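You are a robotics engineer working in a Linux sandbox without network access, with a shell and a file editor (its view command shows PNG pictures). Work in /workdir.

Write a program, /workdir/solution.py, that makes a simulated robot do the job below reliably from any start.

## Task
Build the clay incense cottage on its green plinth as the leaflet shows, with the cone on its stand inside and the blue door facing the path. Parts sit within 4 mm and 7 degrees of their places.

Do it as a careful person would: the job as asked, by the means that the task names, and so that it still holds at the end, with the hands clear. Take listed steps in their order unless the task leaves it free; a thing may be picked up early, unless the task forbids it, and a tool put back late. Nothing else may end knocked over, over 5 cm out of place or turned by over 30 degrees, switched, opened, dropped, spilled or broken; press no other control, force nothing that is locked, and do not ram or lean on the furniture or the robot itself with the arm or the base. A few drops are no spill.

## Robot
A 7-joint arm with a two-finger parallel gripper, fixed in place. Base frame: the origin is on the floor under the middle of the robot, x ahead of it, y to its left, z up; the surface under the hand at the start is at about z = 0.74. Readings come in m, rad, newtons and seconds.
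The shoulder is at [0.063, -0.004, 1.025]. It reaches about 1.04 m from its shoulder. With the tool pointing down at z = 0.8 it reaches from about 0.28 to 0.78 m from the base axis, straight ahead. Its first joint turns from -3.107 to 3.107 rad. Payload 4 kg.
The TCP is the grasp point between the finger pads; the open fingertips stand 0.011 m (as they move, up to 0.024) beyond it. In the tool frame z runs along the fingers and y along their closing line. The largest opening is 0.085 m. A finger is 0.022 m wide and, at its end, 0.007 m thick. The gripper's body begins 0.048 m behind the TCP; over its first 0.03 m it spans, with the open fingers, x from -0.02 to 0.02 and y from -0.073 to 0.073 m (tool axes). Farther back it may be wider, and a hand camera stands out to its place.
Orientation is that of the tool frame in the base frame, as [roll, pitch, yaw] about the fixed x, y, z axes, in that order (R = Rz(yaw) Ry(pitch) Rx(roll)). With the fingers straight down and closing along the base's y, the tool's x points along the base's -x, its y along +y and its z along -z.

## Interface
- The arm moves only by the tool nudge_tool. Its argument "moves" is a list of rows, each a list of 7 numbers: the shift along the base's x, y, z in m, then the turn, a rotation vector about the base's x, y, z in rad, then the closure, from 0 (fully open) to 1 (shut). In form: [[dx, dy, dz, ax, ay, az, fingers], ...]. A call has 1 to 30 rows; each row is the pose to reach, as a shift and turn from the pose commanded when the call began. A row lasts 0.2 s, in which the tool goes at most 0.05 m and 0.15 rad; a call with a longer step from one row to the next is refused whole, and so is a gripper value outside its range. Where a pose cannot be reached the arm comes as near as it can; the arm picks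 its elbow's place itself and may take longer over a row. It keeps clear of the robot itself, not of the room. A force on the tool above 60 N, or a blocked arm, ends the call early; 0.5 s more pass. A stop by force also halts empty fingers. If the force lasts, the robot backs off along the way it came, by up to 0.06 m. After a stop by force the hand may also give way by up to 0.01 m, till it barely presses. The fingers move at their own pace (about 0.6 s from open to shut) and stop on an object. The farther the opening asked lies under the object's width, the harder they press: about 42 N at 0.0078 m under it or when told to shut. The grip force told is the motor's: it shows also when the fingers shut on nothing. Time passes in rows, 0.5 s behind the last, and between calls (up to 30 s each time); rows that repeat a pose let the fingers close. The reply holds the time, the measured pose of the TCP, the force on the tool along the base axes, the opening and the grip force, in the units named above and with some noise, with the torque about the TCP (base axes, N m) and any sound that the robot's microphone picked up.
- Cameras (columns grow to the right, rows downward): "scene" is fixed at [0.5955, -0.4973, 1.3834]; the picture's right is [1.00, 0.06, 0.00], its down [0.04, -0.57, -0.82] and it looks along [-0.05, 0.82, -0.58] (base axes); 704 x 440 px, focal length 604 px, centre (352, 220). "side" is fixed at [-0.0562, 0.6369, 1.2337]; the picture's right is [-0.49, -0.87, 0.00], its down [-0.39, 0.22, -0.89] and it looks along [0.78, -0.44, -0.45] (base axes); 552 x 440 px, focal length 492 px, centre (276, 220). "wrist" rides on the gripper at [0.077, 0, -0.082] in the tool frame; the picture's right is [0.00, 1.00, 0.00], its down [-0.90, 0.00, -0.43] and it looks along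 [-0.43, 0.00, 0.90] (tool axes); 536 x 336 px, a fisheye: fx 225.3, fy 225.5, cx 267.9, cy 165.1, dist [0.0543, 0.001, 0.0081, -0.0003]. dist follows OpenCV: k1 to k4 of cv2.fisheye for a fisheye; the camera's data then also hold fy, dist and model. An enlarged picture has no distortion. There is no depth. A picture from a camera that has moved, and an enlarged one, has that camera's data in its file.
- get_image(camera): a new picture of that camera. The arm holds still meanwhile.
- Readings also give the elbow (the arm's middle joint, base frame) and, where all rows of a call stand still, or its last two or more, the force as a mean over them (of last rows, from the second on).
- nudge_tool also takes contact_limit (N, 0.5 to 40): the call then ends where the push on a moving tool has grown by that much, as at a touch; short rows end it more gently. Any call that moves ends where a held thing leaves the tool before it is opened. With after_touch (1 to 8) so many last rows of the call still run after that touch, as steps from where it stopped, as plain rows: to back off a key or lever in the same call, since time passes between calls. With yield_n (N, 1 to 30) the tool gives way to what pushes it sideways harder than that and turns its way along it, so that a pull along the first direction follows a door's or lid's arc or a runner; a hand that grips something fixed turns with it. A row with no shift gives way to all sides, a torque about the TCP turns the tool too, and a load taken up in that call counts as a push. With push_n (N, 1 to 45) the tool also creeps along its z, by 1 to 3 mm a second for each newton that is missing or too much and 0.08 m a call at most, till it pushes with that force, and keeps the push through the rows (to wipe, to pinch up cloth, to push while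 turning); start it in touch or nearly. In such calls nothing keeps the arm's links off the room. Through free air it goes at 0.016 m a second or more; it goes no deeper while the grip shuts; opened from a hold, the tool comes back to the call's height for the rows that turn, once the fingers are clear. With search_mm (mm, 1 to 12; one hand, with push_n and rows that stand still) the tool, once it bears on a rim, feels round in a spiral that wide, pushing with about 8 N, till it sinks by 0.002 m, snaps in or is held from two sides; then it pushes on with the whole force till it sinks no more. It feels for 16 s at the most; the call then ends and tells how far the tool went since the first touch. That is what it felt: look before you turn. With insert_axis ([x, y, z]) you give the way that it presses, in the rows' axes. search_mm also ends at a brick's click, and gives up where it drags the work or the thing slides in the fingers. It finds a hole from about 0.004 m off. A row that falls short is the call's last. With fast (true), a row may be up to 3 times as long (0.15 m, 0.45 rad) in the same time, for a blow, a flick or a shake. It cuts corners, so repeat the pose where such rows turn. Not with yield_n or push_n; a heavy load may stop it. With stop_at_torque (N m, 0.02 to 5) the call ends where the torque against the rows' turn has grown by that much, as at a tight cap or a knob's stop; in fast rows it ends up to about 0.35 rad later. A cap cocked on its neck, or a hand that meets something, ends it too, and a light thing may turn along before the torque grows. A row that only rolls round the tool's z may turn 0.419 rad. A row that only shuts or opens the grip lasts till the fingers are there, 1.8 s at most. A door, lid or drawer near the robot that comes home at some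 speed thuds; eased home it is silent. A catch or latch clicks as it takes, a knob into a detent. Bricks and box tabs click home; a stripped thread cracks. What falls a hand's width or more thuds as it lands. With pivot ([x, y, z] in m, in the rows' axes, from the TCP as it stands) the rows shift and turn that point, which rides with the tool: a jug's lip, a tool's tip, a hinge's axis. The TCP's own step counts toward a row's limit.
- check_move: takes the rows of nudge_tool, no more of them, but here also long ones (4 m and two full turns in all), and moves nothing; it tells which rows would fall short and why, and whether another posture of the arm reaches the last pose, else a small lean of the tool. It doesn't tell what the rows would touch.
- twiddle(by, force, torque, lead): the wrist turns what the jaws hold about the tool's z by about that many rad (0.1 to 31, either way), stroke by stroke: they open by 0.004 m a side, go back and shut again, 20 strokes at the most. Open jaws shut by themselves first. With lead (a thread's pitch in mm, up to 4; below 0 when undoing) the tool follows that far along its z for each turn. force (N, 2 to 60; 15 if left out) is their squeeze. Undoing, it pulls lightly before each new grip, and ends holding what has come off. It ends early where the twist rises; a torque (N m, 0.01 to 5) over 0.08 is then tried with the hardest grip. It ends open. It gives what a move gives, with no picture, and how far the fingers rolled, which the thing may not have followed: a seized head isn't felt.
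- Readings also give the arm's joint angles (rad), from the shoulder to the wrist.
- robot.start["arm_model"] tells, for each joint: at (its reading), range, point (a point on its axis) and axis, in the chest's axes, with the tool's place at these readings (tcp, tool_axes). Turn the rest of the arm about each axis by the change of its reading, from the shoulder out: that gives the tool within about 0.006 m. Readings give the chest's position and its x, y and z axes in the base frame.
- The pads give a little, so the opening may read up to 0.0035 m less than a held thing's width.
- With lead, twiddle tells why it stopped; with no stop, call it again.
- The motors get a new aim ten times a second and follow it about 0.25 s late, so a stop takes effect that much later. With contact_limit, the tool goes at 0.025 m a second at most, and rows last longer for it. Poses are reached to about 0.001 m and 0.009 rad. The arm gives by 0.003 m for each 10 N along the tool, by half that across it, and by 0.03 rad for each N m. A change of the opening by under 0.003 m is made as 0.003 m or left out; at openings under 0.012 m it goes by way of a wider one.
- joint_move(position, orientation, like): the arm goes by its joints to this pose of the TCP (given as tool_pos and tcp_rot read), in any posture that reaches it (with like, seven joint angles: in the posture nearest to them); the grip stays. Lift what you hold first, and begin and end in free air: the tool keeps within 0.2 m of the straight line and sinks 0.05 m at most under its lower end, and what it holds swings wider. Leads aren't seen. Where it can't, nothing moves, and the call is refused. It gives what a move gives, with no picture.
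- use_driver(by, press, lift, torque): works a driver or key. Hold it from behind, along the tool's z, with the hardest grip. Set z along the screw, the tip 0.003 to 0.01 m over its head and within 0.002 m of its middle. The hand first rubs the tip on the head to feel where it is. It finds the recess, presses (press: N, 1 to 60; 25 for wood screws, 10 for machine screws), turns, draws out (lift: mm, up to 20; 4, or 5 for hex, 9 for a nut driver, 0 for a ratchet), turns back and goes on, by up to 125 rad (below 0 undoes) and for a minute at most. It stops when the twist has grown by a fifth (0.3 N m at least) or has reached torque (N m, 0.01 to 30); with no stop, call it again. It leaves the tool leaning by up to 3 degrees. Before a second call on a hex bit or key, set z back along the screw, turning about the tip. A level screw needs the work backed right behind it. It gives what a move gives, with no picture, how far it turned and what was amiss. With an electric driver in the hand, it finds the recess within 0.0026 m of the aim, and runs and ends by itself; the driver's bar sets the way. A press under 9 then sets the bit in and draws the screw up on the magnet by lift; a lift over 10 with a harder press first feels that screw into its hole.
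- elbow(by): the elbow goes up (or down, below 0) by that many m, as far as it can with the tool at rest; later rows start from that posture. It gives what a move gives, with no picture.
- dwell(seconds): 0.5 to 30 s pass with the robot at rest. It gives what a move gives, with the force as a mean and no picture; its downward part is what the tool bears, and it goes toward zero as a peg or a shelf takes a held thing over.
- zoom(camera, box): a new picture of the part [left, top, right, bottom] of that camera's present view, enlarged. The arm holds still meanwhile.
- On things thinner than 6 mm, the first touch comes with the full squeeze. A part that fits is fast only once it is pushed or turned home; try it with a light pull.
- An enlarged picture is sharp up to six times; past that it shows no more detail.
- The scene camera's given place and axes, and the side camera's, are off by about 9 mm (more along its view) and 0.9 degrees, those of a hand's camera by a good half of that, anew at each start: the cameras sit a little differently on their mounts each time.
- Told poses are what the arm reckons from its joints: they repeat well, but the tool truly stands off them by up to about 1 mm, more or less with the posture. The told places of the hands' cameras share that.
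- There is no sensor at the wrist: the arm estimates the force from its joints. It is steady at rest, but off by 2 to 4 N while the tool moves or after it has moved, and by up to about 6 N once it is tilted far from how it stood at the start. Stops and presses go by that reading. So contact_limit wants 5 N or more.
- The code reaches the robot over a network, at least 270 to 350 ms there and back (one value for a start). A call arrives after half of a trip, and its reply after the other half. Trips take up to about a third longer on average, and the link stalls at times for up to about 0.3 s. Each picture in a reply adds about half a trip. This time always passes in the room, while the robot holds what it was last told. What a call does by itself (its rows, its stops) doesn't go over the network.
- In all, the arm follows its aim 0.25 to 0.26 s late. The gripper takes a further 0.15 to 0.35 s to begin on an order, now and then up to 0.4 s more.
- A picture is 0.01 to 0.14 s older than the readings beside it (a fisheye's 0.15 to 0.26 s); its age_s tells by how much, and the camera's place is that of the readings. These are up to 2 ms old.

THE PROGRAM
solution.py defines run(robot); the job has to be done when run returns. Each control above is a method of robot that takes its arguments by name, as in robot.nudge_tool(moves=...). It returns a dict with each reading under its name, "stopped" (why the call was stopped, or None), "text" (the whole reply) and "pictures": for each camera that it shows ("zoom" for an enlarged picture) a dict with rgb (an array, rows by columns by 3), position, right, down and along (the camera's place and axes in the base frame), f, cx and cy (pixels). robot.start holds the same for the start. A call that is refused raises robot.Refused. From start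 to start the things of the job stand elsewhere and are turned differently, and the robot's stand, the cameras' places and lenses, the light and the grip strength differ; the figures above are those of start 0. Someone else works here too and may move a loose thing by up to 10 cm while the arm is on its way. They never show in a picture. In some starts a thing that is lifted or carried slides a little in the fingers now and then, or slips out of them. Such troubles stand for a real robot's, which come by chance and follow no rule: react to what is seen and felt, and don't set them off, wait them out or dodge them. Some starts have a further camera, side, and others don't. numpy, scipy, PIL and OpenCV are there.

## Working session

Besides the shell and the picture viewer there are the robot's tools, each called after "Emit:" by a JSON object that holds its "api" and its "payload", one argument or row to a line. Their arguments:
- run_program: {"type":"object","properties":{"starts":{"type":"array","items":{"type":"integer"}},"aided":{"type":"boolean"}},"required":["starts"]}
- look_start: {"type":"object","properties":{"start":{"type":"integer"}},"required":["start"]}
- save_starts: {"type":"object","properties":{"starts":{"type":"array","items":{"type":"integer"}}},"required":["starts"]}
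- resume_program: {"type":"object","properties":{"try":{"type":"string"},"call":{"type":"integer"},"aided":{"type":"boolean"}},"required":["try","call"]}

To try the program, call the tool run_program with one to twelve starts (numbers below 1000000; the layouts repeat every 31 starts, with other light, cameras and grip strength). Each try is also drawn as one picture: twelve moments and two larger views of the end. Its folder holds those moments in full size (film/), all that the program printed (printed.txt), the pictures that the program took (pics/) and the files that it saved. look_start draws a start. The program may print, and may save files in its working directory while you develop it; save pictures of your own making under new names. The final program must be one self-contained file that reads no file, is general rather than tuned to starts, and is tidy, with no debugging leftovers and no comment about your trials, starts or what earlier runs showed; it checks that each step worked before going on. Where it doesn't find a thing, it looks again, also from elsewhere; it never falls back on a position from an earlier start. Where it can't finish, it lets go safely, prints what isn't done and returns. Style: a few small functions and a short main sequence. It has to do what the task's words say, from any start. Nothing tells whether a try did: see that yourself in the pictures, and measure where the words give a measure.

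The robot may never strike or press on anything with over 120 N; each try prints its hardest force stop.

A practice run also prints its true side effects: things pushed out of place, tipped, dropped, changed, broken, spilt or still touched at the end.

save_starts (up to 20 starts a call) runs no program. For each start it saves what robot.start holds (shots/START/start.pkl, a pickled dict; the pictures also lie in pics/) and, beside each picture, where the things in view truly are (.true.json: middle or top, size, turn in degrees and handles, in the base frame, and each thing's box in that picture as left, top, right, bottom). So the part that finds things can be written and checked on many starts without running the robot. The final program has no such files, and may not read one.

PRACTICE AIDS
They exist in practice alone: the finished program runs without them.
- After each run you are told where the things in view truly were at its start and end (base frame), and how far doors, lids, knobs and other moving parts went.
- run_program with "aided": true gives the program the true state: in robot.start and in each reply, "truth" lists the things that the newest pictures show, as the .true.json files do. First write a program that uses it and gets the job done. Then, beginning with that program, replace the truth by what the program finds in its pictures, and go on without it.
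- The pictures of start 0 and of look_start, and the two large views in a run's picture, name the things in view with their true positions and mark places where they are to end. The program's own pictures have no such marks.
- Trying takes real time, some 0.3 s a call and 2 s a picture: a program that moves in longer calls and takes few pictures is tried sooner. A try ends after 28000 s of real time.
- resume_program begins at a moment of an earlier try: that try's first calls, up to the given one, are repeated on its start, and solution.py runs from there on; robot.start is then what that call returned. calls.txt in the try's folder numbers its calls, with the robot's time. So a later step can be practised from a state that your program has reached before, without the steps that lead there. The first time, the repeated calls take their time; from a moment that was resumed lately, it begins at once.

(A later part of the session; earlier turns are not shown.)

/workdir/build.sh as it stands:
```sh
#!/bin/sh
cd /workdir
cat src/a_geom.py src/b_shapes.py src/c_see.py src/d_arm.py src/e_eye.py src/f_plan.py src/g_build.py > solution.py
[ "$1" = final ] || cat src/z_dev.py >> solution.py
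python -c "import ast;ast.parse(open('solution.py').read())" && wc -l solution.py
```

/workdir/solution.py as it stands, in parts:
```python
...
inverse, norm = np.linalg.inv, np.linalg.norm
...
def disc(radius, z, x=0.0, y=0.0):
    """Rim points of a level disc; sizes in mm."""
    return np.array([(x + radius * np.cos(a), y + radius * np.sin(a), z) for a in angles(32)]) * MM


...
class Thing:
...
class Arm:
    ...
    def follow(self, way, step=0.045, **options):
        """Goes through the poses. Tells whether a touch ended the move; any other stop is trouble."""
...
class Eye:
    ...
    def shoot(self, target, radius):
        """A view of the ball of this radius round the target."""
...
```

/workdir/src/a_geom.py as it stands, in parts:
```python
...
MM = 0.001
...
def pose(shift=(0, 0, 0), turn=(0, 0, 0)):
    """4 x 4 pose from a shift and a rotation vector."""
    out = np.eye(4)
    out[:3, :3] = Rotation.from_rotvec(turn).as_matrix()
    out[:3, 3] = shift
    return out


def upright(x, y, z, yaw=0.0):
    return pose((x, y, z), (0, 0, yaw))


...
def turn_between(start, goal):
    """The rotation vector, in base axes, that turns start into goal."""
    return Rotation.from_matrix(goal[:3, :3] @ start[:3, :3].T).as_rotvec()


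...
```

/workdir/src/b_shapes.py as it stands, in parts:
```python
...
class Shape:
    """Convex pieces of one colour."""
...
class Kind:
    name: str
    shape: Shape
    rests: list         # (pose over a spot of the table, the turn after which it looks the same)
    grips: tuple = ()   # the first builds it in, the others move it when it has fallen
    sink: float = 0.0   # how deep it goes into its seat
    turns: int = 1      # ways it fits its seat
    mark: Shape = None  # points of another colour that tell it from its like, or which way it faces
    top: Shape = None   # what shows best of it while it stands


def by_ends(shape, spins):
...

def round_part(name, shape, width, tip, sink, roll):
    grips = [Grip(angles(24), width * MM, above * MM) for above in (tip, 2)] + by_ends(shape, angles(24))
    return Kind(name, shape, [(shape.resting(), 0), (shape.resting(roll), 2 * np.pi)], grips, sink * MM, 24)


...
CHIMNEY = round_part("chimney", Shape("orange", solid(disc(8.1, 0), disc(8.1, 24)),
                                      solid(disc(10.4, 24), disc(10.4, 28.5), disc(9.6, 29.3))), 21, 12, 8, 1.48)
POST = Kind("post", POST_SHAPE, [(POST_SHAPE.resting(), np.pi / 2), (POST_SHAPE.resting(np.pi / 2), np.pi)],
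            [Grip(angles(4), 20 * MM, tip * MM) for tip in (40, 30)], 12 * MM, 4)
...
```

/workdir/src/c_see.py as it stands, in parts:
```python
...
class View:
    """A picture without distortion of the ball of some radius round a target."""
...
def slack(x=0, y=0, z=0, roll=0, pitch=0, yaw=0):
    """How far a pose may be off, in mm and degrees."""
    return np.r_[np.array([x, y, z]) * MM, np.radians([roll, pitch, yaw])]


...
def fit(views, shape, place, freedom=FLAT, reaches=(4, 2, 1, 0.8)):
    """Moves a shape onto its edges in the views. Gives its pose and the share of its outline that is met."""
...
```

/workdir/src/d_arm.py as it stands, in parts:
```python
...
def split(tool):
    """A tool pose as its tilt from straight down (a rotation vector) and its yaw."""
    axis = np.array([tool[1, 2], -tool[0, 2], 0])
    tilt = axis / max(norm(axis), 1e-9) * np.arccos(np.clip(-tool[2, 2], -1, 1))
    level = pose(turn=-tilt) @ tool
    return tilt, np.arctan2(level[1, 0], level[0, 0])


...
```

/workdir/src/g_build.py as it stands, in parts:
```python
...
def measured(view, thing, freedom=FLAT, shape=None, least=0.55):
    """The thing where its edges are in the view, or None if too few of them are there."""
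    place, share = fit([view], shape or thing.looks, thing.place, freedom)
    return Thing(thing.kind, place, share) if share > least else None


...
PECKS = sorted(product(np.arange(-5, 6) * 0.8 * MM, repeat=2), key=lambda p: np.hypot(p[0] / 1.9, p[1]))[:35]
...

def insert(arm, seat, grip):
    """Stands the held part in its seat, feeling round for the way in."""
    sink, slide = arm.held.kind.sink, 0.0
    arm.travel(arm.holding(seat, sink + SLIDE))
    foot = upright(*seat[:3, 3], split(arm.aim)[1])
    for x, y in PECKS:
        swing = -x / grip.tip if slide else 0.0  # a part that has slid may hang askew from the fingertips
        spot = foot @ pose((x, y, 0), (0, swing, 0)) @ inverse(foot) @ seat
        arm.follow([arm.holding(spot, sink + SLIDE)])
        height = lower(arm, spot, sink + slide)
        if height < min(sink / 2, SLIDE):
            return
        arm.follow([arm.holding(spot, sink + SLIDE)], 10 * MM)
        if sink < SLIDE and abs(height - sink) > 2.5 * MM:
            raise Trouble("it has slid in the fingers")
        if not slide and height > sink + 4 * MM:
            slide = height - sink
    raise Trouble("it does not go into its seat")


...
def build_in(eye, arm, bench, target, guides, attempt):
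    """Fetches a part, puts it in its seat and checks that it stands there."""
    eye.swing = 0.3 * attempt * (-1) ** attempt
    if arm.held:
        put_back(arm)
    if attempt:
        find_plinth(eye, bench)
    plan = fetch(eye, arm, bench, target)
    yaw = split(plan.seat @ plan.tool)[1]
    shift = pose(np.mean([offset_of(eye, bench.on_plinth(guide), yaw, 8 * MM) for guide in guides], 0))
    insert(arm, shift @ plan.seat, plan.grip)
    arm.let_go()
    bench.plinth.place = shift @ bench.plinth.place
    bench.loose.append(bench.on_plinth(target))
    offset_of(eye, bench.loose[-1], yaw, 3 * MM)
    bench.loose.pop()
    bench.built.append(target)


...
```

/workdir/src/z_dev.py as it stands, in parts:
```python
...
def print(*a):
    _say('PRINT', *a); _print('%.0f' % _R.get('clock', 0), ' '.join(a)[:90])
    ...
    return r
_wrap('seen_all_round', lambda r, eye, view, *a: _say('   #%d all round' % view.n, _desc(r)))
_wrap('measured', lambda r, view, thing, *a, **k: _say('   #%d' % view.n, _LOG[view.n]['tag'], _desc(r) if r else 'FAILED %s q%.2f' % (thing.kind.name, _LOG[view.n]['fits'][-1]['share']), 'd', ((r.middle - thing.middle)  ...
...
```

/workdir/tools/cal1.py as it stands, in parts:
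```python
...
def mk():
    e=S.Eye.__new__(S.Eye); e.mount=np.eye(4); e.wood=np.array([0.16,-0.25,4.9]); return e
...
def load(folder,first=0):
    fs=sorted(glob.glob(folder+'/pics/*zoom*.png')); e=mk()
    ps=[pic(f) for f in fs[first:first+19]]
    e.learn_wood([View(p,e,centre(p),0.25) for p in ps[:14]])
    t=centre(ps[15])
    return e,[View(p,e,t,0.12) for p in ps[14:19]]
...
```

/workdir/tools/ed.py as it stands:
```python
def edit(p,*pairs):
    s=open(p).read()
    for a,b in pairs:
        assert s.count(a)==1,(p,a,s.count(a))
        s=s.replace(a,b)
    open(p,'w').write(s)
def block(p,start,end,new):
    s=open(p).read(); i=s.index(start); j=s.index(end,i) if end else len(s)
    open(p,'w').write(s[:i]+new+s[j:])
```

View /workdir/tmp/m.png

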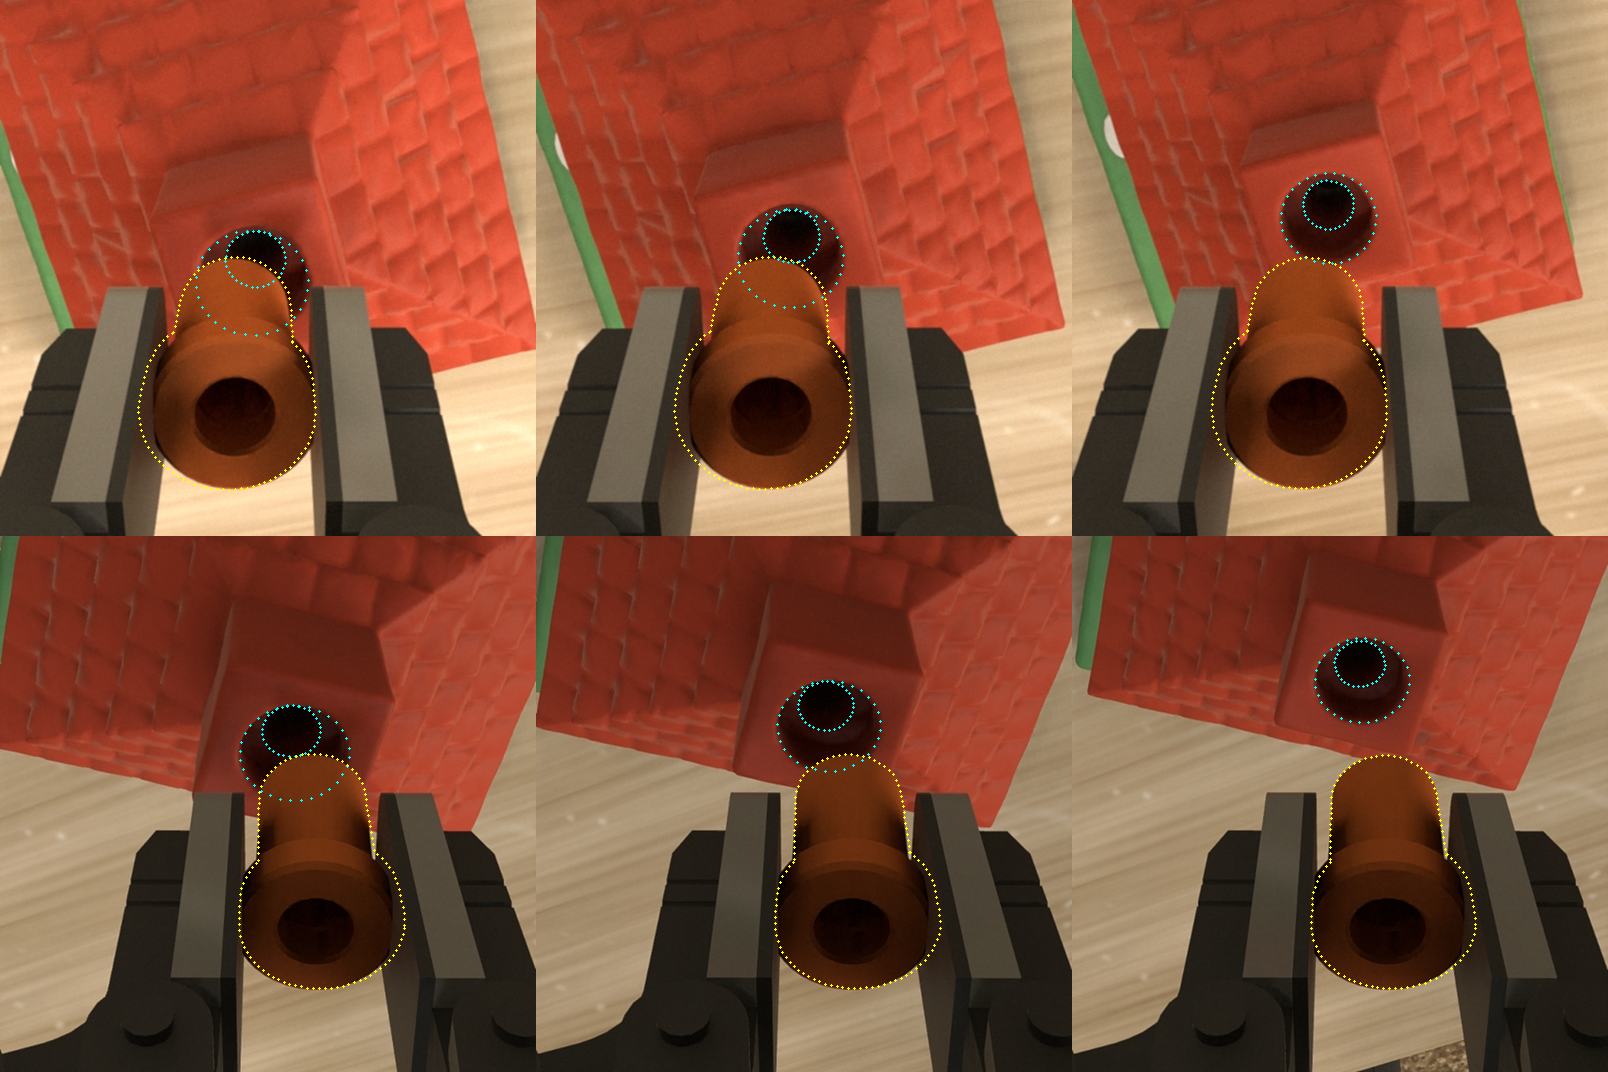

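```bash
cd /workdir && python - <<'E'
import sys,pickle; sys.path.insert(0,'/workdir/tools')
from cal1 import *
for s,r in ((203040,'027'),(2047,'028')):
    L=pickle.load(open(f'runs/025_start{s}/log.pkl','rb')); e=mk(); e.mount=L[98]['mount']; e.wood=L[98]['wood']
    roof=L[98]['fits'][-1]['end']; seat=roof@upright(0,0,70*MM); print(s,'seat',seat[:3,3]*1000,'held',L[98]['held'][1][:3,3]*1000,'mount',e.mount[:3,3]*1000,Rotation.from_matrix(e.mount[:3,:3]).as_rotvec()*1000)
    for k,(p,rot,pic_,tr) in enumerate(pickle.load(open(f'runs/{r}_start{s}/hover.pkl','rb'))):
        tool=pose(p,Rotation.from_euler('xyz',rot).as_rotvec()); v=View(pic_,e,seat[:3,3],0.03); held=tool@L[98]['held'][1]
        hp,hq=fit([v],CHIMNEY.shape,held,slack(20,20),(3,2,1,0.8)); fp,fq=fit([v],CHIMNEY.shape,held,slack(20,20,20,5,5),(3,2,1,0.8))
        print('  believed-seat',(held-seat)[:3,3]*1000,'seen-believed (tool axes)',tool[:3,:3].T@(hp-held)[:3,3]*1000,'| free',tool[:3,:3].T@(fp-held)[:3,3]*1000,'tilt',np.degrees(tool[:3,:3].T@turn_between(held,fp)).round(1),'%.2f %.2f'%(hq,fq))
E
```

```text
203040 seat [620.22  367.721 887.892] held [-4.283 -0.    37.92 ] mount [ 3.58  -4.267  2.815] [-3.27   0.016  2.583]
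  believed-seat [-0.461  0.426 19.197] seen-believed (tool axes) [-0.054 -2.013 -0.004] | free [-0.88  -2.298  1.463] tilt [2.  1.6 0.4] 0.91 0.96
  believed-seat [-0.761  0.326 29.597] seen-believed (tool axes) [ 0.206 -1.939  0.049] | free [-1.884 -2.265  3.773] tilt [2.1 4.3 0.4] 0.89 0.94
  believed-seat [-0.561  0.026 46.997] seen-believed (tool axes) [-0.338 -2.159 -0.061] | free [-1.947 -2.613  2.621] tilt [2.6 2.7 0.5] 0.88 0.94
2047 seat [681.468 243.849 888.103] held [ 0.011 -0.    36.197] mount [-6.127 -0.466 -5.91 ] [ 3.96  -4.315 12.426]
  believed-seat [-0.48  -0.433 19.6  ] seen-believed (tool axes) [-0.507  0.842  0.   ] | free [-1.938  1.125  3.692] tilt [-1.9  8.  -0. ] 0.88 0.91
  believed-seat [-0.18  -0.133 29.7  ] seen-believed (tool axes) [-0.523  1.034 -0.   ] | free [-1.969  1.322  3.647] tilt [-2.2  7.8 -0. ] 0.88 0.90
  believed-seat [-0.28  -0.433 47.7  ] seen-believed (tool axes) [-0.484  0.581  0.001] | free [-2.578  0.988  4.626] tilt [-2.2  7.6 -0. ] 0.86 0.92
```

```bash
cd /workdir && cp -r src old/v6 && python - <<'E'
import sys; sys.path.insert(0,'tools')
from ed import edit
edit('src/b_shapes.py',
('''    top: Shape = None   # what shows best of it while it stands
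''','''    top: Shape = None   # what shows best of it while it stands
    hole: Shape = None  # the dark hole under it, to aim at where its seat is tight
'''),
('''def round_part(name, shape, width, tip, sink, roll):''','''def round_part(name, shape, width, tip, sink, roll, hole=None):'''),
('''grips, sink * MM, 24)''','''grips, sink * MM, 24, hole=hole)'''),
('''disc(9.6, 29.3))), 21, 12, 8, 1.48)''','''disc(9.6, 29.3))),
                     21, 12, 8, 1.48, Shape("hole", disc(5, 0)))'''))
edit('src/g_build.py',
('''def insert(arm, seat, grip):''','''def sighted(eye, arm, seat):
    """Corrects the held part's pose, and gives its seat's, by one picture that shows both."""
    arm.follow([arm.aim])
    kind, place = arm.held.kind, arm.now @ arm.held.place
    view = eye.shoot(place[:3, 3], 35 * MM)
    if part := measured(view, Thing(kind, place), slack(5, 5, 0, 5, 5), least=0.7):
        arm.held.place = inverse(arm.now) @ part.place
    hole = measured(view, Thing(kind, seat), slack(5, 5), kind.hole, 0.7)
    return hole.place if hole else seat


def insert(eye, arm, seat, grip):'''),
('''    for x, y in PECKS:
''','''    for x, y in PECKS:
        if arm.held.kind.hole:
            seat = sighted(eye, arm, seat)
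'''),
('''insert(arm, shift @''','''insert(eye, arm, shift @'''))
E
./build.sh final; awk 'length>120' solution.py; python - <<'E'
import sys,pickle; sys.path.insert(0,'/workdir/tools')
from cal1 import *
for s,r in ((203040,'027'),(2047,'028')):
    L=pickle.load(open(f'runs/025_start{s}/log.pkl','rb')); e=mk(); e.mount=L[98]['mount']; e.wood=L[98]['wood']
    seat=L[98]['fits'][-1]['end']@upright(0,0,70*MM)
    for k,(p,rot,pic_,tr) in enumerate(pickle.load(open(f'runs/{r}_start{s}/hover.pkl','rb'))):
        tool=pose(p,Rotation.from_euler('xyz',rot).as_rotvec()); v=View(pic_,e,seat[:3,3],0.03); held=tool@L[98]['held'][1]
        t=measured(v,Thing(CHIMNEY,held),slack(5,5,0,5,5),least=0.7); h=measured(v,Thing(CHIMNEY,seat),slack(5,5),CHIMNEY.hole,0.7)
        print(s,'foot',(tool[:3,:3].T@(t.place-held)[:3,3]*1000).round(1),'axis deg',np.degrees(t.place[:2,2]).round(1),'q%.2f'%t.match,'true tilt',[x['tilt'] for x in tr if 'chimney' in x['name']],'foot-hole',h and ((t.place-h.place)[:2,3]*1000).round(1))
E
sed -i "s/^_wrap('seen_all_round'/_wrap('sighted', lambda r, eye, arm, seat: _say('   sighted: axis', np.degrees((arm.now @ arm.held.place)[:2, 2]).round(1), 'foot-hole', ((arm.now @ arm.held.place - r)[:2, 3] * 1000).round(1)))\n&/" src/z_dev.py; ./build.sh
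```

```text
1152 solution.py
203040 foot [ 0.  -2.2 -0. ] axis deg [ 1. -2.] q0.88 true tilt [3] foot-hole None
203040 foot [ 0.3 -2.2  0. ] axis deg [ 1.3 -2.5] q0.92 true tilt [3] foot-hole [-1.6  2.3]
203040 foot [-0.4 -2.5 -0.1] axis deg [ 1.8 -2.4] q0.93 true tilt [3] foot-hole [-1.9  2.1]
2047 foot [-0.4  0.9 -0. ] axis deg [-1.7  1.3] q0.80 true tilt [1] foot-hole [ 0.3 -2.9]
2047 foot [-0.4  1.1 -0. ] axis deg [-1.6  1.3] q0.81 true tilt [1] foot-hole [ 0.6 -2.8]
2047 foot [-0.5  0.8 -0. ] axis deg [-0.2  2.2] q0.80 true tilt [1] foot-hole [ 0.4 -3. ]
1249 solution.py
```

Emit:
{"api": "run_program", "payload": {
  "starts": [203040,2047,80,79,3301,4410,5520,6635],
  "aided": true
}}

```text
start 203040: the program ran to its end; ended at 801 s after 478 calls; force stops 0; side effects: none; picture: runs/029_start203040/film.png
truly, at the start (base frame, m): cottage plinth middle [0.612, 0.371, 0.75], turned -132.0 degrees; grooved post middle [0.559, 0.16, 0.78], turned 100.0 degrees; grooved post middle [0.57, 0.236, 0.78], turned 53.0 degrees; grooved post middle [0.643, 0.137, 0.78], turned -79.0 degrees; grooved post middle [0.726, 0.12, 0.78], turned -87.0 degrees; square window wall middle [0.312, 0.404, 0.778], turned 48.0 degrees; door wall middle [0.343, 0.375, 0.778], turned 48.0 degrees; square window wall middle [0.375, 0.347, 0.778], turned 48.0 degrees; round window wall middle [0.406, 0.319, 0.778], turned 48.0 degrees; incense stand middle [0.388, 0.609, 0.752], turned 62.0 degrees; incense cone middle [0.278, 0.596, 0.755], turned -77.0 degrees; cottage roof middle [0.827, 0.227, 0.779], turned 81.0 degrees; cottage chimney middle [0.649, 0.513, 0.755], turned -9.0 degrees; slotted drying block middle [0.359, 0.361, 0.749], turned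 -42.0 degrees; spacer block middle [0.085, 0.764, 0.758], turned -45.0 degrees; hand crank middle [0.194, 0.729, 0.751], turned 45.0 degrees
truly, at the end (base frame, m): cottage plinth middle [0.612, 0.371, 0.75], turned -132.0 degrees; grooved post middle [0.623, 0.419, 0.786], turned 138.0 degrees; grooved post middle [0.673, 0.374, 0.786], turned 48.0 degrees; grooved post middle [0.567, 0.357, 0.786], turned -42.0 degrees; grooved post middle [0.617, 0.311, 0.786], turned -42.0 degrees; square window wall middle [0.648, 0.398, 0.791], turned -42.0 degrees; door wall middle [0.594, 0.389, 0.791], turned 48.0 degrees; square window wall middle [0.592, 0.335, 0.791], turned -42.0 degrees; round window wall middle [0.645, 0.343, 0.791], turned 48.0 degrees; incense stand middle [0.619, 0.365, 0.758], turned 51.0 degrees; incense cone middle [0.618, 0.366, 0.78], turned -132.0 degrees; cottage roof middle [0.62, 0.367, 0.857], turned 48.0 degrees; cottage chimney middle [0.621, 0.367, 0.903], turned -21.0 degrees; slotted drying block middle [0.359, 0.361, 0.749], turned -42.0 degrees
joint_move from [ 0.8 -0.2  1.   1.5  0.2  1.5 -0.2]
142 stand: it has been moved
420 post: it has slid in the fingers
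799 The cottage is built.
pecks 0 1 1 1 1 1 2 2 1 1 1 1 1 1 pics 112 real 606

start 2047: the program ran to its end; ended at 902 s after 519 calls; force stops 0; side effects: none; picture: runs/029_start2047/film.png
truly, at the start (base frame, m): cottage plinth middle [0.671, 0.245, 0.75], turned -82.0 degrees; grooved post middle [0.594, 0.111, 0.78], turned 36.0 degrees; grooved post middle [0.467, 0.275, 0.78], turned 117.0 degrees; grooved post middle [0.593, 0.476, 0.78], turned -168.0 degrees; grooved post middle [0.625, 0.008, 0.78], turned 14.0 degrees; square window wall middle [0.323, 0.465, 0.778], turned 47.0 degrees; door wall middle [0.354, 0.436, 0.778], turned 47.0 degrees; square window wall middle [0.384, 0.407, 0.778], turned 47.0 degrees; round window wall middle [0.415, 0.379, 0.778], turned 47.0 degrees; incense stand middle [0.342, 0.311, 0.752], turned 160.0 degrees; incense cone middle [0.488, 0.329, 0.755], turned 136.0 degrees; cottage roof middle [0.784, 0.057, 0.779], turned -40.0 degrees; cottage chimney middle [0.532, 0.307, 0.755], turned 109.0 degrees; slotted drying block middle [0.369, 0.422, 0.749], turned -43.0 degrees
truly, at the end (base frame, m): cottage plinth middle [0.671, 0.245, 0.75], turned -82.0 degrees; grooved post middle [0.642, 0.283, 0.786], turned 7.0 degrees; grooved post middle [0.721, 0.209, 0.786], turned 98.0 degrees; grooved post middle [0.653, 0.199, 0.786], turned -172.0 degrees; grooved post middle [0.709, 0.292, 0.786], turned 8.0 degrees; square window wall middle [0.676, 0.287, 0.791], turned 7.0 degrees; door wall middle [0.647, 0.241, 0.791], turned 97.0 degrees; square window wall middle [0.688, 0.204, 0.791], turned 8.0 degrees; round window wall middle [0.714, 0.25, 0.791], turned -82.0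 degrees; incense stand middle [0.682, 0.245, 0.758], turned 118.0 degrees; incense cone middle [0.682, 0.244, 0.78], turned 69.0 degrees; cottage roof middle [0.682, 0.245, 0.857], turned -82.0 degrees; cottage chimney middle [0.682, 0.245, 0.903], turned 99.0 degrees; cottage leaflet middle [0.825, 0.497, 0.873], turned -50.0 degrees
900 The cottage is built.
pecks 1 1 3 6 3 6 3 1 1 1 1 1 pics 101 real 691

start 80: the program ran to its end; ended at 727 s after 431 calls; force stops 0; side effects: none; picture: runs/029_start80/film.png
truly, at the start (base frame, m): cottage plinth middle [0.609, 0.374, 0.75], turned 126.0 degrees; grooved post middle [0.396, 0.287, 0.78], turned 83.0 degrees; grooved post middle [0.588, 0.147, 0.78], turned 20.0 degrees; grooved post middle [0.696, 0.118, 0.78], turned 175.0 degrees; grooved post middle [0.498, 0.194, 0.78], turned -45.0 degrees; square window wall middle [0.364, 0.559, 0.778], turned 51.0 degrees; door wall middle [0.397, 0.533, 0.778], turned 51.0 degrees; square window wall middle [0.429, 0.506, 0.778], turned 51.0 degrees; round window wall middle [0.462, 0.48, 0.778], turned 51.0 degrees; incense stand middle [0.435, 0.365, 0.752], turned 76.0 degrees; incense cone middle [0.449, 0.272, 0.755], turned -119.0 degrees; cottage roof middle [0.769, 0.216, 0.779], turned 42.0 degrees; cottage chimney middle [0.544, 0.514, 0.755], turned 149.0 degrees; hand crank middle [0.159, 0.693, 0.751], turned 45.0 degrees; spacer block middle [0.049, 0.728, 0.758], turned -45.0 degrees
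truly, at the end (base frame, m): cottage plinth middle [0.609, 0.374, 0.75], turned 126.0 degrees; grooved post middle [0.605, 0.422, 0.786], turned 36.0 degrees; grooved post middle [0.654, 0.353, 0.786], turned 36.0 degrees; grooved post middle [0.549, 0.382, 0.786], turned -144.0 degrees; grooved post middle [0.598, 0.313, 0.786], turned -54.0 degrees; square window wall middle [0.626, 0.333, 0.791], turned 36.0 degrees; door wall middle [0.63, 0.387, 0.791], turned -54.0 degrees; square window wall middle [0.577, 0.402, 0.791], turned 36.0 degrees; round window wall middle [0.574, 0.347, 0.791], turned 125.0 degrees; incense stand middle [0.602, 0.368, 0.758], turned 51.0 degrees; incense cone middle [0.603, 0.367, 0.78], turned -107.0 degrees; cottage roof middle [0.602, 0.367, 0.857], turned -54.0 degrees; cottage chimney middle [0.603, 0.368, 0.903], turned 141.0 degrees; slotted drying block middle [0.413, 0.519, 0.749], turned -39.0 degrees; cottage leaflet middle [0.803, 0.541, 0.873], turned -47.0 degrees
725 The cottage is built.
pecks 1 1 1 1 1 1 1 1 1 1 1 1 pics 101 real 552

start 79: the program ran to its end; ended at 811 s after 462 calls; force stops 0; side effects: none; picture: runs/029_start79/film.png
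truly, at the start (base frame, m): cottage plinth middle [0.565, 0.159, 0.75], turned -33.0 degrees; grooved post middle [0.347, 0.306, 0.78], turned 121.0 degrees; grooved post middle [0.396, 0.251, 0.78], turned -126.0 degrees; grooved post middle [0.795, 0.127, 0.78], turned -146.0 degrees; grooved post middle [0.446, 0.429, 0.78], turned -153.0 degrees; square window wall middle [0.279, 0.484, 0.778], turned 45.0 degrees; door wall middle [0.308, 0.454, 0.778], turned 45.0 degrees; square window wall middle [0.338, 0.424, 0.778], turned 45.0 degrees; round window wall middle [0.367, 0.394, 0.778], turned 45.0 degrees; incense stand middle [0.441, 0.528, 0.752], turned -6.0 degrees; incense cone middle [0.278, 0.34, 0.755], turned 51.0 degrees; cottage roof middle [0.61, 0.406, 0.779], turned 146.0 degrees; cottage chimney middle [0.508, 0.318, 0.755], turned 138.0 degrees
truly, at the end (base frame, m): cottage plinth middle [0.565, 0.159, 0.75], turned -33.0 degrees; grooved post middle [0.553, 0.219, 0.786], turned 147.0 degrees; grooved post middle [0.516, 0.162, 0.786], turned -122.0 degrees; grooved post middle [0.624, 0.173, 0.786], turned -123.0 degrees; grooved post middle [0.587, 0.116, 0.786], turned -123.0 degrees; square window wall middle [0.534, 0.191, 0.791], turned 57.0 degrees; door wall middle [0.552, 0.139, 0.791], turned 147.0 degrees; square window wall middle [0.605, 0.145, 0.791], turned 57.0 degrees; round window wall middle [0.588, 0.196, 0.791], turned -33.0 degrees; incense stand middle [0.57, 0.168, 0.758], turned -53.0 degrees; incense cone middle [0.57, 0.169, 0.78], turned 54.0 degrees; cottage roof middle [0.57, 0.168, 0.857], turned 147.0 degrees; cottage chimney middle [0.57, 0.168, 0.903], turned 120.0 degrees
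joint_move from [-2.5 -0.6 -1.5  1.2 -0.6  1.9 -2.4]
808 The cottage is built.
pecks 1 1 1 1 1 1 1 4 1 1 1 3 pics 103 real 636

start 3301: the program ran to its end; ended at 754 s after 425 calls; force stops 0; side effects: none; picture: runs/029_start3301/film.png
truly, at the start (base frame, m): cottage plinth middle [0.643, 0.24, 0.75], turned 161.0 degrees; grooved post middle [0.698, -0.002, 0.78], turned -30.0 degrees; grooved post middle [0.848, 0.012, 0.78], turned -1.0 degrees; grooved post middle [0.586, 0.114, 0.78], turned 125.0 degrees; grooved post middle [0.683, 0.389, 0.78], turned 23.0 degrees; square window wall middle [0.384, 0.429, 0.778], turned 48.0 degrees; door wall middle [0.415, 0.4, 0.778], turned 48.0 degrees; square window wall middle [0.446, 0.372, 0.778], turned 48.0 degrees; round window wall middle [0.477, 0.344, 0.778], turned 48.0 degrees; incense stand middle [0.416, 0.199, 0.752], turned 87.0 degrees; incense cone middle [0.534, 0.532, 0.755], turned -24.0 degrees; cottage roof middle [0.804, 0.139, 0.779], turned -144.0 degrees; cottage chimney middle [0.617, 0.409, 0.755], turned 106.0 degrees; spacer block middle [0.156, 0.622, 0.758], turned -45.0 degrees; hand crank middle [0.265, 0.587, 0.751], turned 45.0 degrees; bearing block middle [0.113, 0.665, 0.755], turned -45.0 degrees
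truly, at the end (base frame, m): cottage plinth middle [0.643, 0.24, 0.75], turned 161.0 degrees; grooved post middle [0.669, 0.185, 0.786], turned -19.0 degrees; grooved post middle [0.611, 0.277, 0.786], turned 71.0 degrees; grooved post middle [0.69, 0.249, 0.786], turned 71.0 degrees; grooved post middle [0.59, 0.212, 0.786], turned -19.0 degrees; square window wall middle [0.679, 0.217, 0.791], turned 71.0 degrees; door wall middle [0.651, 0.262, 0.791], turned -19.0 degrees; square window wall middle [0.6, 0.245, 0.791], turned 71.0 degrees; round window wall middle [0.629, 0.199, 0.791], turned -19.0 degrees; incense stand middle [0.641, 0.231, 0.758], turned 67.0 degrees; incense cone middle [0.641, 0.23, 0.78], turned -24.0 degrees; cottage roof middle [0.64, 0.231, 0.857], turned 161.0 degrees; cottage chimney middle [0.64, 0.231, 0.903], turned 118.0 degrees; slotted drying block middle [0.43, 0.386, 0.749], turned -42.0 degrees
752 The cottage is built.
pecks 1 1 1 1 1 1 1 1 1 1 1 1 pics 101 real 585

start 4410: the program ran to its end; ended at 855 s after 479 calls; force stops 0; side effects: none; picture: runs/029_start4410/film.png
truly, at the start (base frame, m): cottage plinth middle [0.583, 0.396, 0.75], turned -47.0 degrees; grooved post middle [0.576, 0.087, 0.78], turned 18.0 degrees; grooved post middle [0.665, 0.195, 0.78], turned -113.0 degrees; grooved post middle [0.699, 0.134, 0.78], turned 60.0 degrees; grooved post middle [0.652, 0.3, 0.78], turned -151.0 degrees; square window wall middle [0.352, 0.418, 0.778], turned 47.0 degrees; door wall middle [0.382, 0.389, 0.778], turned 47.0 degrees; square window wall middle [0.413, 0.36, 0.778], turned 47.0 degrees; round window wall middle [0.443, 0.331, 0.778], turned 47.0 degrees;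 incense stand middle [0.347, 0.583, 0.752], turned -50.0 degrees; incense cone middle [0.292, 0.331, 0.755], turned -56.0 degrees; cottage roof middle [0.85, 0.138, 0.779], turned 151.0 degrees; cottage chimney middle [0.561, 0.239, 0.755], turned 161.0 degrees; slotted drying block middle [0.397, 0.375, 0.749], turned -43.0 degrees
truly, at the end (base frame, m): cottage plinth middle [0.583, 0.396, 0.75], turned -47.0 degrees; grooved post middle [0.587, 0.457, 0.786], turned 42.0 degrees; grooved post middle [0.593, 0.349, 0.786], turned -48.0 degrees; grooved post middle [0.644, 0.395, 0.786], turned 132.0 degrees; grooved post middle [0.537, 0.411, 0.786], turned -137.0 degrees; square window wall middle [0.561, 0.434, 0.791], turned 42.0 degrees; door wall middle [0.565, 0.38, 0.791], turned 132.0 degrees; square window wall middle [0.618, 0.372, 0.791], turned 43.0 degrees; round window wall middle [0.615, 0.426, 0.791], turned -47.0 degrees; incense stand middle [0.59, 0.403, 0.758], turned -67.0 degrees; incense cone middle [0.59, 0.403, 0.78], turned -72.0 degrees; cottage roof middle [0.591, 0.404, 0.857], turned 132.0 degrees; cottage chimney middle [0.591, 0.403, 0.903], turned 156.0 degrees; slotted drying block middle [0.397, 0.375, 0.749], turned -43.0 degrees; cottage leaflet middle [0.86, 0.487, 0.873], turned -47.0 degrees
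joint_move from [ 0.4 -0.1 -0.9  1.5 -0.1  1.5  0.1]
728 chimney: it has been moved
853 The cottage is built.
pecks 1 1 1 1 1 1 1 1 1 1 1 0 1 pics 120 real 643

start 5520: the program ran to its end; ended at 737 s after 418 calls; force stops 0; side effects: none; picture: runs/029_start5520/film.png
truly, at the start (base frame, m): cottage plinth middle [0.548, 0.36, 0.75], turned 51.0 degrees; grooved post middle [0.318, 0.227, 0.78], turned -72.0 degrees; grooved post middle [0.736, 0.292, 0.78], turned -154.0 degrees; grooved post middle [0.562, 0.193, 0.78], turned -110.0 degrees; grooved post middle [0.488, 0.102, 0.78], turned -141.0 degrees; square window wall middle [0.281, 0.419, 0.778], turned 45.0 degrees; door wall middle [0.31, 0.39, 0.778], turned 45.0 degrees; square window wall middle [0.34, 0.36, 0.778], turned 45.0 degrees; round window wall middle [0.37, 0.33, 0.778], turned 45.0 degrees; incense stand middle [0.222, 0.452, 0.752], turned 39.0 degrees; incense cone middle [0.36, 0.249, 0.755], turned 17.0 degrees; cottage roof middle [0.687, 0.137, 0.779], turned -71.0 degrees; cottage chimney middle [0.192, 0.346, 0.755], turned 124.0 degrees; slotted drying block middle [0.325, 0.375, 0.749], turned -45.0 degrees
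truly, at the end (base frame, m): cottage plinth middle [0.548, 0.36, 0.75], turned 51.0 degrees; grooved post middle [0.54, 0.42, 0.786], turned -39.0 degrees; grooved post middle [0.593, 0.377, 0.786], turned -129.0 degrees; grooved post middle [0.54, 0.312, 0.786], turned -39.0 degrees; grooved post middle [0.487, 0.355, 0.786], turned -129.0 degrees; square window wall middle [0.514, 0.334, 0.791], turned -39.0 degrees; door wall middle [0.566, 0.345, 0.791], turned 51.0 degrees; square window wall middle [0.566, 0.399, 0.791], turned -39.0 degrees; round window wall middle [0.513, 0.388, 0.791], turned 51.0 degrees; incense stand middle [0.54, 0.366, 0.758], turned -33.0 degrees; incense cone middle [0.541, 0.367, 0.78], turned -6.0 degrees; cottage roof middle [0.54, 0.367, 0.857], turned -129.0 degrees; cottage chimney middle [0.541, 0.367, 0.903], turned 104.0 degrees; slotted drying block middle [0.325, 0.375, 0.749], turned -45.0 degrees; cottage leaflet middle [0.835, 0.423, 0.873], turned -45.0 degrees
joint_move from [ 0.3 -0.1 -0.9  1.5 -0.1  1.5  0.1]
734 The cottage is built.
pecks 1 1 1 1 1 1 1 1 1 1 1 1 pics 101 real 564

start 6635: the program ran to its end; ended at 788 s after 442 calls; force stops 0; side effects: none; picture: runs/029_start6635/film.png
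truly, at the start (base frame, m): cottage plinth middle [0.671, 0.245, 0.75], turned -82.0 degrees; grooved post middle [0.594, 0.111, 0.78], turned 36.0 degrees; grooved post middle [0.467, 0.275, 0.78], turned 117.0 degrees; grooved post middle [0.593, 0.476, 0.78], turned -168.0 degrees; grooved post middle [0.625, 0.008, 0.78], turned 14.0 degrees; square window wall middle [0.323, 0.465, 0.778], turned 47.0 degrees; door wall middle [0.354, 0.436, 0.778], turned 47.0 degrees; square window wall middle [0.384, 0.407, 0.778], turned 47.0 degrees; round window wall middle [0.415, 0.379, 0.778], turned 47.0 degrees; incense stand middle [0.342, 0.311, 0.752], turned 160.0 degrees; incense cone middle [0.488, 0.329, 0.755], turned 136.0 degrees; cottage roof middle [0.784, 0.057, 0.779], turned -40.0 degrees; cottage chimney middle [0.532, 0.307, 0.755], turned 109.0 degrees; slotted drying block middle [0.369, 0.422, 0.749], turned -43.0 degrees; hand crank middle [0.229, 0.623, 0.751], turned 45.0 degrees; spacer block middle [0.12, 0.658, 0.758], turned -45.0 degrees
truly, at the end (base frame, m): cottage plinth middle [0.671, 0.245, 0.75], turned -82.0 degrees; grooved post middle [0.641, 0.283, 0.786], turned 8.0 degrees; grooved post middle [0.721, 0.209, 0.786], turned 98.0 degrees; grooved post middle [0.653, 0.2, 0.786], turned -172.0 degrees; grooved post middle [0.709, 0.292, 0.786], turned 8.0 degrees; square window wall middle [0.675, 0.287, 0.791], turned 8.0 degrees; door wall middle [0.647, 0.241, 0.791], turned 98.0 degrees; square window wall middle [0.687, 0.203, 0.791], turned 8.0 degrees; round window wall middle [0.715, 0.25, 0.791], turned -82.0 degrees; incense stand middle [0.682, 0.246, 0.758], turned 121.0 degrees; incense cone middle [0.683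, 0.245, 0.78], turned 112.0 degrees; cottage roof middle [0.682, 0.245, 0.857], turned -82.0 degrees; cottage chimney middle [0.682, 0.245, 0.903], turned 101.0 degrees; cottage leaflet middle [0.825, 0.497, 0.873], turned -50.0 degrees
786 The cottage is built.
pecks 1 1 1 1 1 1 3 1 3 1 1 1 pics 101 real 603
```

```bash
cd /workdir && for s in 203040 2047 80 79 3301 4410 5520 6635; do echo "## $s"; awk '/== chimney/{f=1} f' runs/029_start$s/log.txt | grep -E "plan|sighted|peck" | cut -c1-150 | sed -E 's/ +/ /g; s/ insert\/sighted//'; done | cut -c1-130
```

```text
## 203040
 763.9 plan tilt 0.20 twists 0.1 -0.0 width 21 seat [0.62 0.367 0.887] up 1.0
 785.0 #110 chimney [0.618 0.37 0.95 ] y-12 q0.98 err [-1. 2. -1.] y-21.0 t1 d [-1.1 0.8 -0. ]
 785.0 #110 chimney [0.619 0.369 0.902] y-12 q0.97 err [ 0. 1. -49.] y-21.0 t1 d [ 0.1 -0.3 0. ]
 785.0 sighted: axis [ 0.4 -0.9] foot-hole [-1.9 1.3]
 794.9 peck [ 0.3 0.2 -0.2] rim 8 open 19.9 [-0. -0. 0.] call 473
## 2047
 856.7 plan tilt 0.00 twists -0.0 0.0 width 21 seat [0.681 0.244 0.888] up 1.0
 882.4 #99 chimney [0.682 0.243 0.951] y-7 q0.83 err [-1. 1. -0.] y100.0 t1 d [-0.2 -0.2 0. ]
 882.4 #99 chimney [0.681 0.245 0.903] y-7 q0.97 err [ -2. 3. -48.] y100.0 t1 d [-1.1 1.7 0. ]
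 882.4 sighted: axis [-0.7 2.3] foot-hole [ 1.3 -3.1]
 895.1 peck [ 0.1 -0.4 0.2] rim 8 open 19.6 [1. 1. 3.] call 514
## 80
 681.8 plan tilt 0.00 twists -0.0 0.0 width 21 seat [0.602 0.367 0.888] up 1.0
 708.0 #99 chimney [0.604 0.366 0.95 ] y-9 q0.85 err [ 1. -0. -1.] y141.0 t1 d [ 0.4 -0.7 0. ]
 708.0 #99 chimney [0.604 0.367 0.903] y-9 q0.97 err [ 1. 1. -48.] y141.0 t1 d [0.3 0.4 0. ]
 708.0 sighted: axis [1.1 2.1] foot-hole [ 0. -1.7]
 720.5 peck [0.2 0.2 0.2] rim 8 open 19.2 [ 1. -2. 3.] call 426
## 79
 744.9 plan tilt 0.00 twists -0.1 -0.1 width 21 seat [0.57 0.169 0.887] up 1.0
 769.8 #99 chimney [0.569 0.171 0.951] y-18 q0.81 err [-0. 1. -1.] y120.0 t2 d [-1.5 1.3 0. ]
 769.8 #99 chimney [0.57 0.169 0.902] y-18 q0.97 err [ 1. -1. -50.] y120.0 t2 d [ 0.2 -0.5 0. ]
 769.8 sighted: axis [-1. -0.6] foot-hole [-1.2 2.2]
 779.9 peck [0.7 0.6 7.9] rim 8 open 19.2 [ 1. -1. 2.] call 442
 782.9 #100 chimney [0.57 0.169 0.95 ] y-18 q0.83 err [-1. 1. -1.] y120.0 t2 d [ 0.2 -0.3 0. ]
 782.9 #100 chimney [0.57 0.169 0.902] y-18 q0.97 err [ -1. 1. -49.] y120.0 t2 d [ 0.1 -0.4 0. ]
 782.9 sighted: axis [-0. -0.1] foot-hole [0. 0.2]
 792.0 peck [-0. -0.2 8.1] rim 8 open 19.2 [ 0. -2. 1.] call 450
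 794.7 #101 chimney [0.568 0.176 0.949] y-17 q0.83 err [-1. 1. -2.] y120.0 t2 d [-0.5 -0.2 0. ]
 794.7 #101 chimney [0.57 0.169 0.902] y-18 q0.97 err [ 1. -6. -49.] y120.0 t2 d [-0.3 0. 0. ]
 794.7 sighted: axis [-0.7 -0.3] foot-hole [-1.9 7.2]
 803.5 peck [ 0.2 -0.1 0.2] rim 8 open 19.2 [-1. -2. -0.] call 457
## 3301
 707.0 plan tilt 0.00 twists -0.1 0.1 width 21 seat [0.639 0.231 0.887] up 1.0
 734.4 #99 chimney [0.639 0.232 0.95 ] y-4 q0.82 err [-1. 1. -1.] y118.0 t1 d [-0.5 0.3 0. ]
 734.4 #99 chimney [0.639 0.232 0.902] y-4 q0.97 err [ -1. 1. -49.] y118.0 t1 d [-0.1 0.8 0. ]
 734.4 sighted: axis [ 0.4 -0.6] foot-hole [-0.1 0.3]
 747.2 peck [ 0.1 0. -0.2] rim 8 open 20.0 [-0. -0. -0.] call 420
## 4410
 718.3 plan tilt 0.00 twists 0.1 0.1 width 21 seat [0.591 0.403 0.887] up 1.0
 815.8 plan tilt 0.00 twists 0.0 0.1 width 21 seat [0.591 0.403 0.887] up 1.0
 838.8 #118 chimney [0.59 0.403 0.95 ] y28 q0.82 err [ 0. 0. -1.] y157.0 t0 d [-0.5 0.4 0. ]
 838.8 #118 chimney [0.591 0.404 0.902] y28 q0.97 err [ 1. 1. -49.] y157.0 t0 d [0.2 0.7 0. ]
 838.8 sighted: axis [1. 0.5] foot-hole [-1. -0.6]
 847.8 peck [ 0.5 -0.4 0. ] rim 8 open 19.6 [0. 1. 2.] call 474
## 5520
 690.0 plan tilt 0.00 twists 0.1 -0.0 width 21 seat [0.541 0.366 0.887] up 1.0
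 717.1 #99 chimney [0.541 0.367 0.949] y-54 q0.73 err [ 1. -0. -2.] y104.0 t1 d [0.3 0.7 0. ]
 717.1 #99 chimney [0.542 0.366 0.901] y-54 q0.97 err [ 2. -1. -50.] y104.0 t1 d [0.5 0.3 0. ]
 717.1 sighted: axis [0.1 0.7] foot-hole [-0.9 0.5]
 729.6 peck [ 0.6 0.4 -0.1] rim 8 open 19.5 [ 1. -0. 2.] call 413
## 6635
 747.3 plan tilt 0.00 twists -0.1 0.0 width 21 seat [0.681 0.246 0.889] up 1.0
 771.8 #99 chimney [0.682 0.246 0.951] y-7 q0.75 err [-0. 2. 0.] y101.0 t1 d [0.2 0.4 0. ]
 771.8 #99 chimney [0.682 0.247 0.903] y-7 q0.93 err [ -0. 3. -48.] y101.0 t1 d [0.1 1.2 0. ]
 771.8 sighted: axis [-0.1 2.4] foot-hole [-0.1 -1.5]
 780.9 peck [0.3 0.3 0. ] rim 8 open 19.5 [1. 2. 2.] call 437
```

```bash
cd /workdir && for f in runs/0{17,21,25,29}_start*/log.txt; do grep -B2 "has slid" $f | grep -E "peck|slid" | sed -E 's/ +/ /g; s/\[[^]]*\] call/call/' | tr '\n' '|' | sed "s#^#$(echo $f | cut -d/ -f2) #" | cut -c1-330; grep -q "has slid" $f && echo; done; python - <<'E'
from PIL import Image, ImageDraw
import glob
fs=sorted(glob.glob('/workdir/runs/024_start3119/pics/*zoom*.png'))[-36:-6]
o=Image.new('RGB',(10*160,3*160))
for i,f in enumerate(fs):
    im=Image.open(f).convert('RGB'); im.thumbnail((158,158)); o.paste(im,((i%10)*160,(i//10)*160)); ImageDraw.Draw(o).text(((i%10)*160+3,(i//10)*160+3),f.split('/')[-1][:3],fill='yellow')
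o.save('/workdir/tmp/m.png')
E
```

```text
017_start14  382.6 peck [ 0.2 -0.1 7.8] rim 12 open 20.0 call 220| 384.4 PRINT post: it has slid in the fingers|

017_start34  370.0 peck [ 0.5 0.1 17.4] rim 12 open 19.9 call 195| 371.7 PRINT post: it has slid in the fingers| 886.3 peck [ 0.3 -0.6 6.2] rim 8 open 28.1 call 488| 892.4 peck [-1. 0.6 14.3] rim 8 open 28.1 call 491| 894.0 PRINT roof: it has slid in the fingers|

017_start36  257.2 peck [0.4 0.2 8.3] rim 12 open 20.0 call 135| 259.1 PRINT post: it has slid in the fingers|

021_start74  264.1 peck [ 0.3 -0.5 11.8] rim 12 open 19.9 call 134| 270.1 peck [-0.2 0.4 24. ] rim 12 open 19.9 call 137| 271.5 PRINT post: it has slid in the fingers| 768.5 peck [0.2 0.1 6.7] rim 8 open 28.0 call 422| 778.3 peck [ 0.2 -0.3 13.9] rim 8 open 28.0 call 428| 780.0 PRINT roof: it has slid in the fingers|

021_start77  706.0 peck [ 0.2 0.6 16.8] rim 8 open 27.9 call 403| 707.7 PRINT roof: it has slid in the fingers|

021_start80  344.3 peck [-0.1 -0.3 9.7] rim 12 open 20.1 call 199| 349.6 peck [ 0.8 0.2 31.2] rim 12 open 20.1 call 202| 351.1 PRINT post: it has slid in the fingers|

025_start4242  269.8 peck [ 0.9 -1. 20.5] rim 12 open 20.1 call 139| 271.4 PRINT post: it has slid in the fingers|

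029_start203040  408.2 peck [ 0.2 -0.3 13. ] rim 12 open 19.9 call 241| 417.9 peck [ 0.1 0.2 14.9] rim 12 open 19.9 call 247| 419.5 PRINT post: it has slid in the fingers|
```

View /workdir/tmp/m.png

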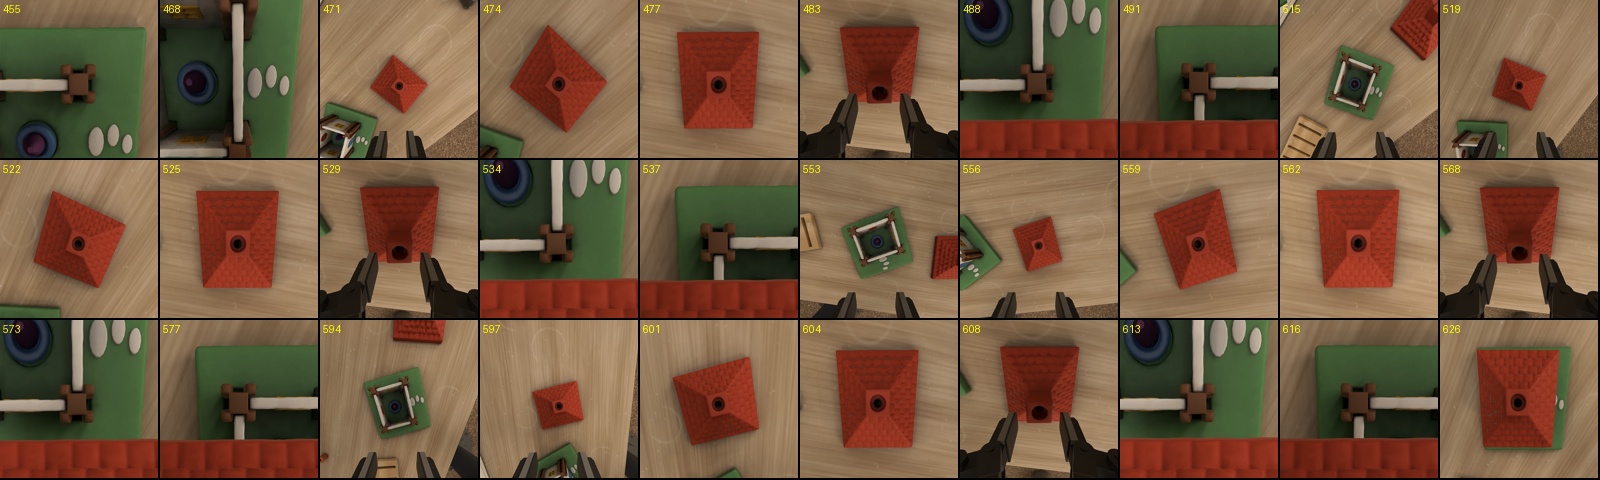

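```bash
cd /workdir && python - <<'E'
import json,numpy as np
from PIL import Image
for n in (488,491,534,537,573,577,613,616):
    d=json.load(open(f'runs/024_start3119/pics/{n}_zoom.json')); im=np.array(Image.open(f'runs/024_start3119/pics/{n}_zoom.png').convert('RGB')).astype(float)
    col=im[:,20:80].mean(1); red=(col[:,0]>2.0*col[:,1]); r=len(red)-1
    while red[r]: r-=1
    print(n,'eave ray deg %.2f'%np.degrees(np.arctan((r-d['cy'])/d['f'])),'along',d['along'])
E
awk '$1>=462 && $1<=585' runs/024_start3119/calls.txt | awk '{printf "%s:%s%s ",$1,$2,($4=="zoom"?"Z":"")}'
```

```text
488 eave ray deg -20.79 along [-0.4139, 0.1144, -0.9031]
491 eave ray deg -20.81 along [-0.4141, 0.1149, -0.903]
534 eave ray deg -20.84 along [-0.41, 0.1189, -0.9043]
537 eave ray deg -20.80 along [-0.4101, 0.1188, -0.9043]
573 eave ray deg -20.65 along [-0.4115, 0.1162, -0.904]
577 eave ray deg -20.65 along [-0.4112, 0.1163, -0.9041]
613 eave ray deg -20.73 along [-0.4102, 0.1119, -0.9051]
616 eave ray deg -20.76 along [-0.4101, 0.112, -0.9051]
462:815.2 463:816.4 464:817.6 465:819.2 466:820.6 467:824.2 468:825.3 469:825.6Z 470:833.2 471:834.2 472:834.5Z 473:836.9 474:837.9 475:838.2Z 476:842.3 477:843.3 478:843.6Z 479:846.0 480:847.3 481:848.5 482:848.8Z 483:851.4 484:853.3 485:857.8 486:858.8 487:859.1Z 488:861.3 489:862.3 490:862.6Z 491:864.6 492:865.7 493:868.3 494:869.5 495:872.0 496:874.1 497:875.9 498:880.0 499:883.4 500:884.6 501:886.1 502:887.5 503:890.6 504:891.6 505:891.9Z 506:899.6 507:900.6 508:900.9Z 509:903.1 510:904.1 511:904.4Z 512:906.9 513:907.9 514:908.2Z 515:910.7 516:911.9 517:913.1 518:914.3 519:915.6 520:915.9Z 521:918.5 522:920.4 523:924.8 524:925.9 525:926.3Z 526:928.6 527:929.7 528:930.0Z 529:932.0 530:933.0 531:935.6 532:936.9 533:938.1 534:939.3 535:941.6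 536:943.5 537:944.5 538:947.4 539:949.0 540:953.1 541:956.9 542:958.3 543:963.0 544:963.9 545:964.2Z 546:971.6 547:972.6 548:972.9Z 549:975.2 550:976.2 551:976.6Z 552:981.6 553:982.6 554:982.9Z 555:985.3 556:986.6 557:987.8 558:988.1Z 559:990.7 560:992.7 561:997.1 562:998.1 563:998.4Z 564:1000.6 565:1001.6 566:1001.9Z 567:1003.9 568:1005.0 569:1007.7 570:1008.9 571:1010.1 572:1013.4 573:1014.8 574:1017.4 575:1018.4 576:1018.8Z 577:1022.6 578:1023.6 579:1024.0Z 580:1026.4 581:1027.4 582:1027.7Z 583:1032.8 584:1033.8 585:1034.1Z 
```

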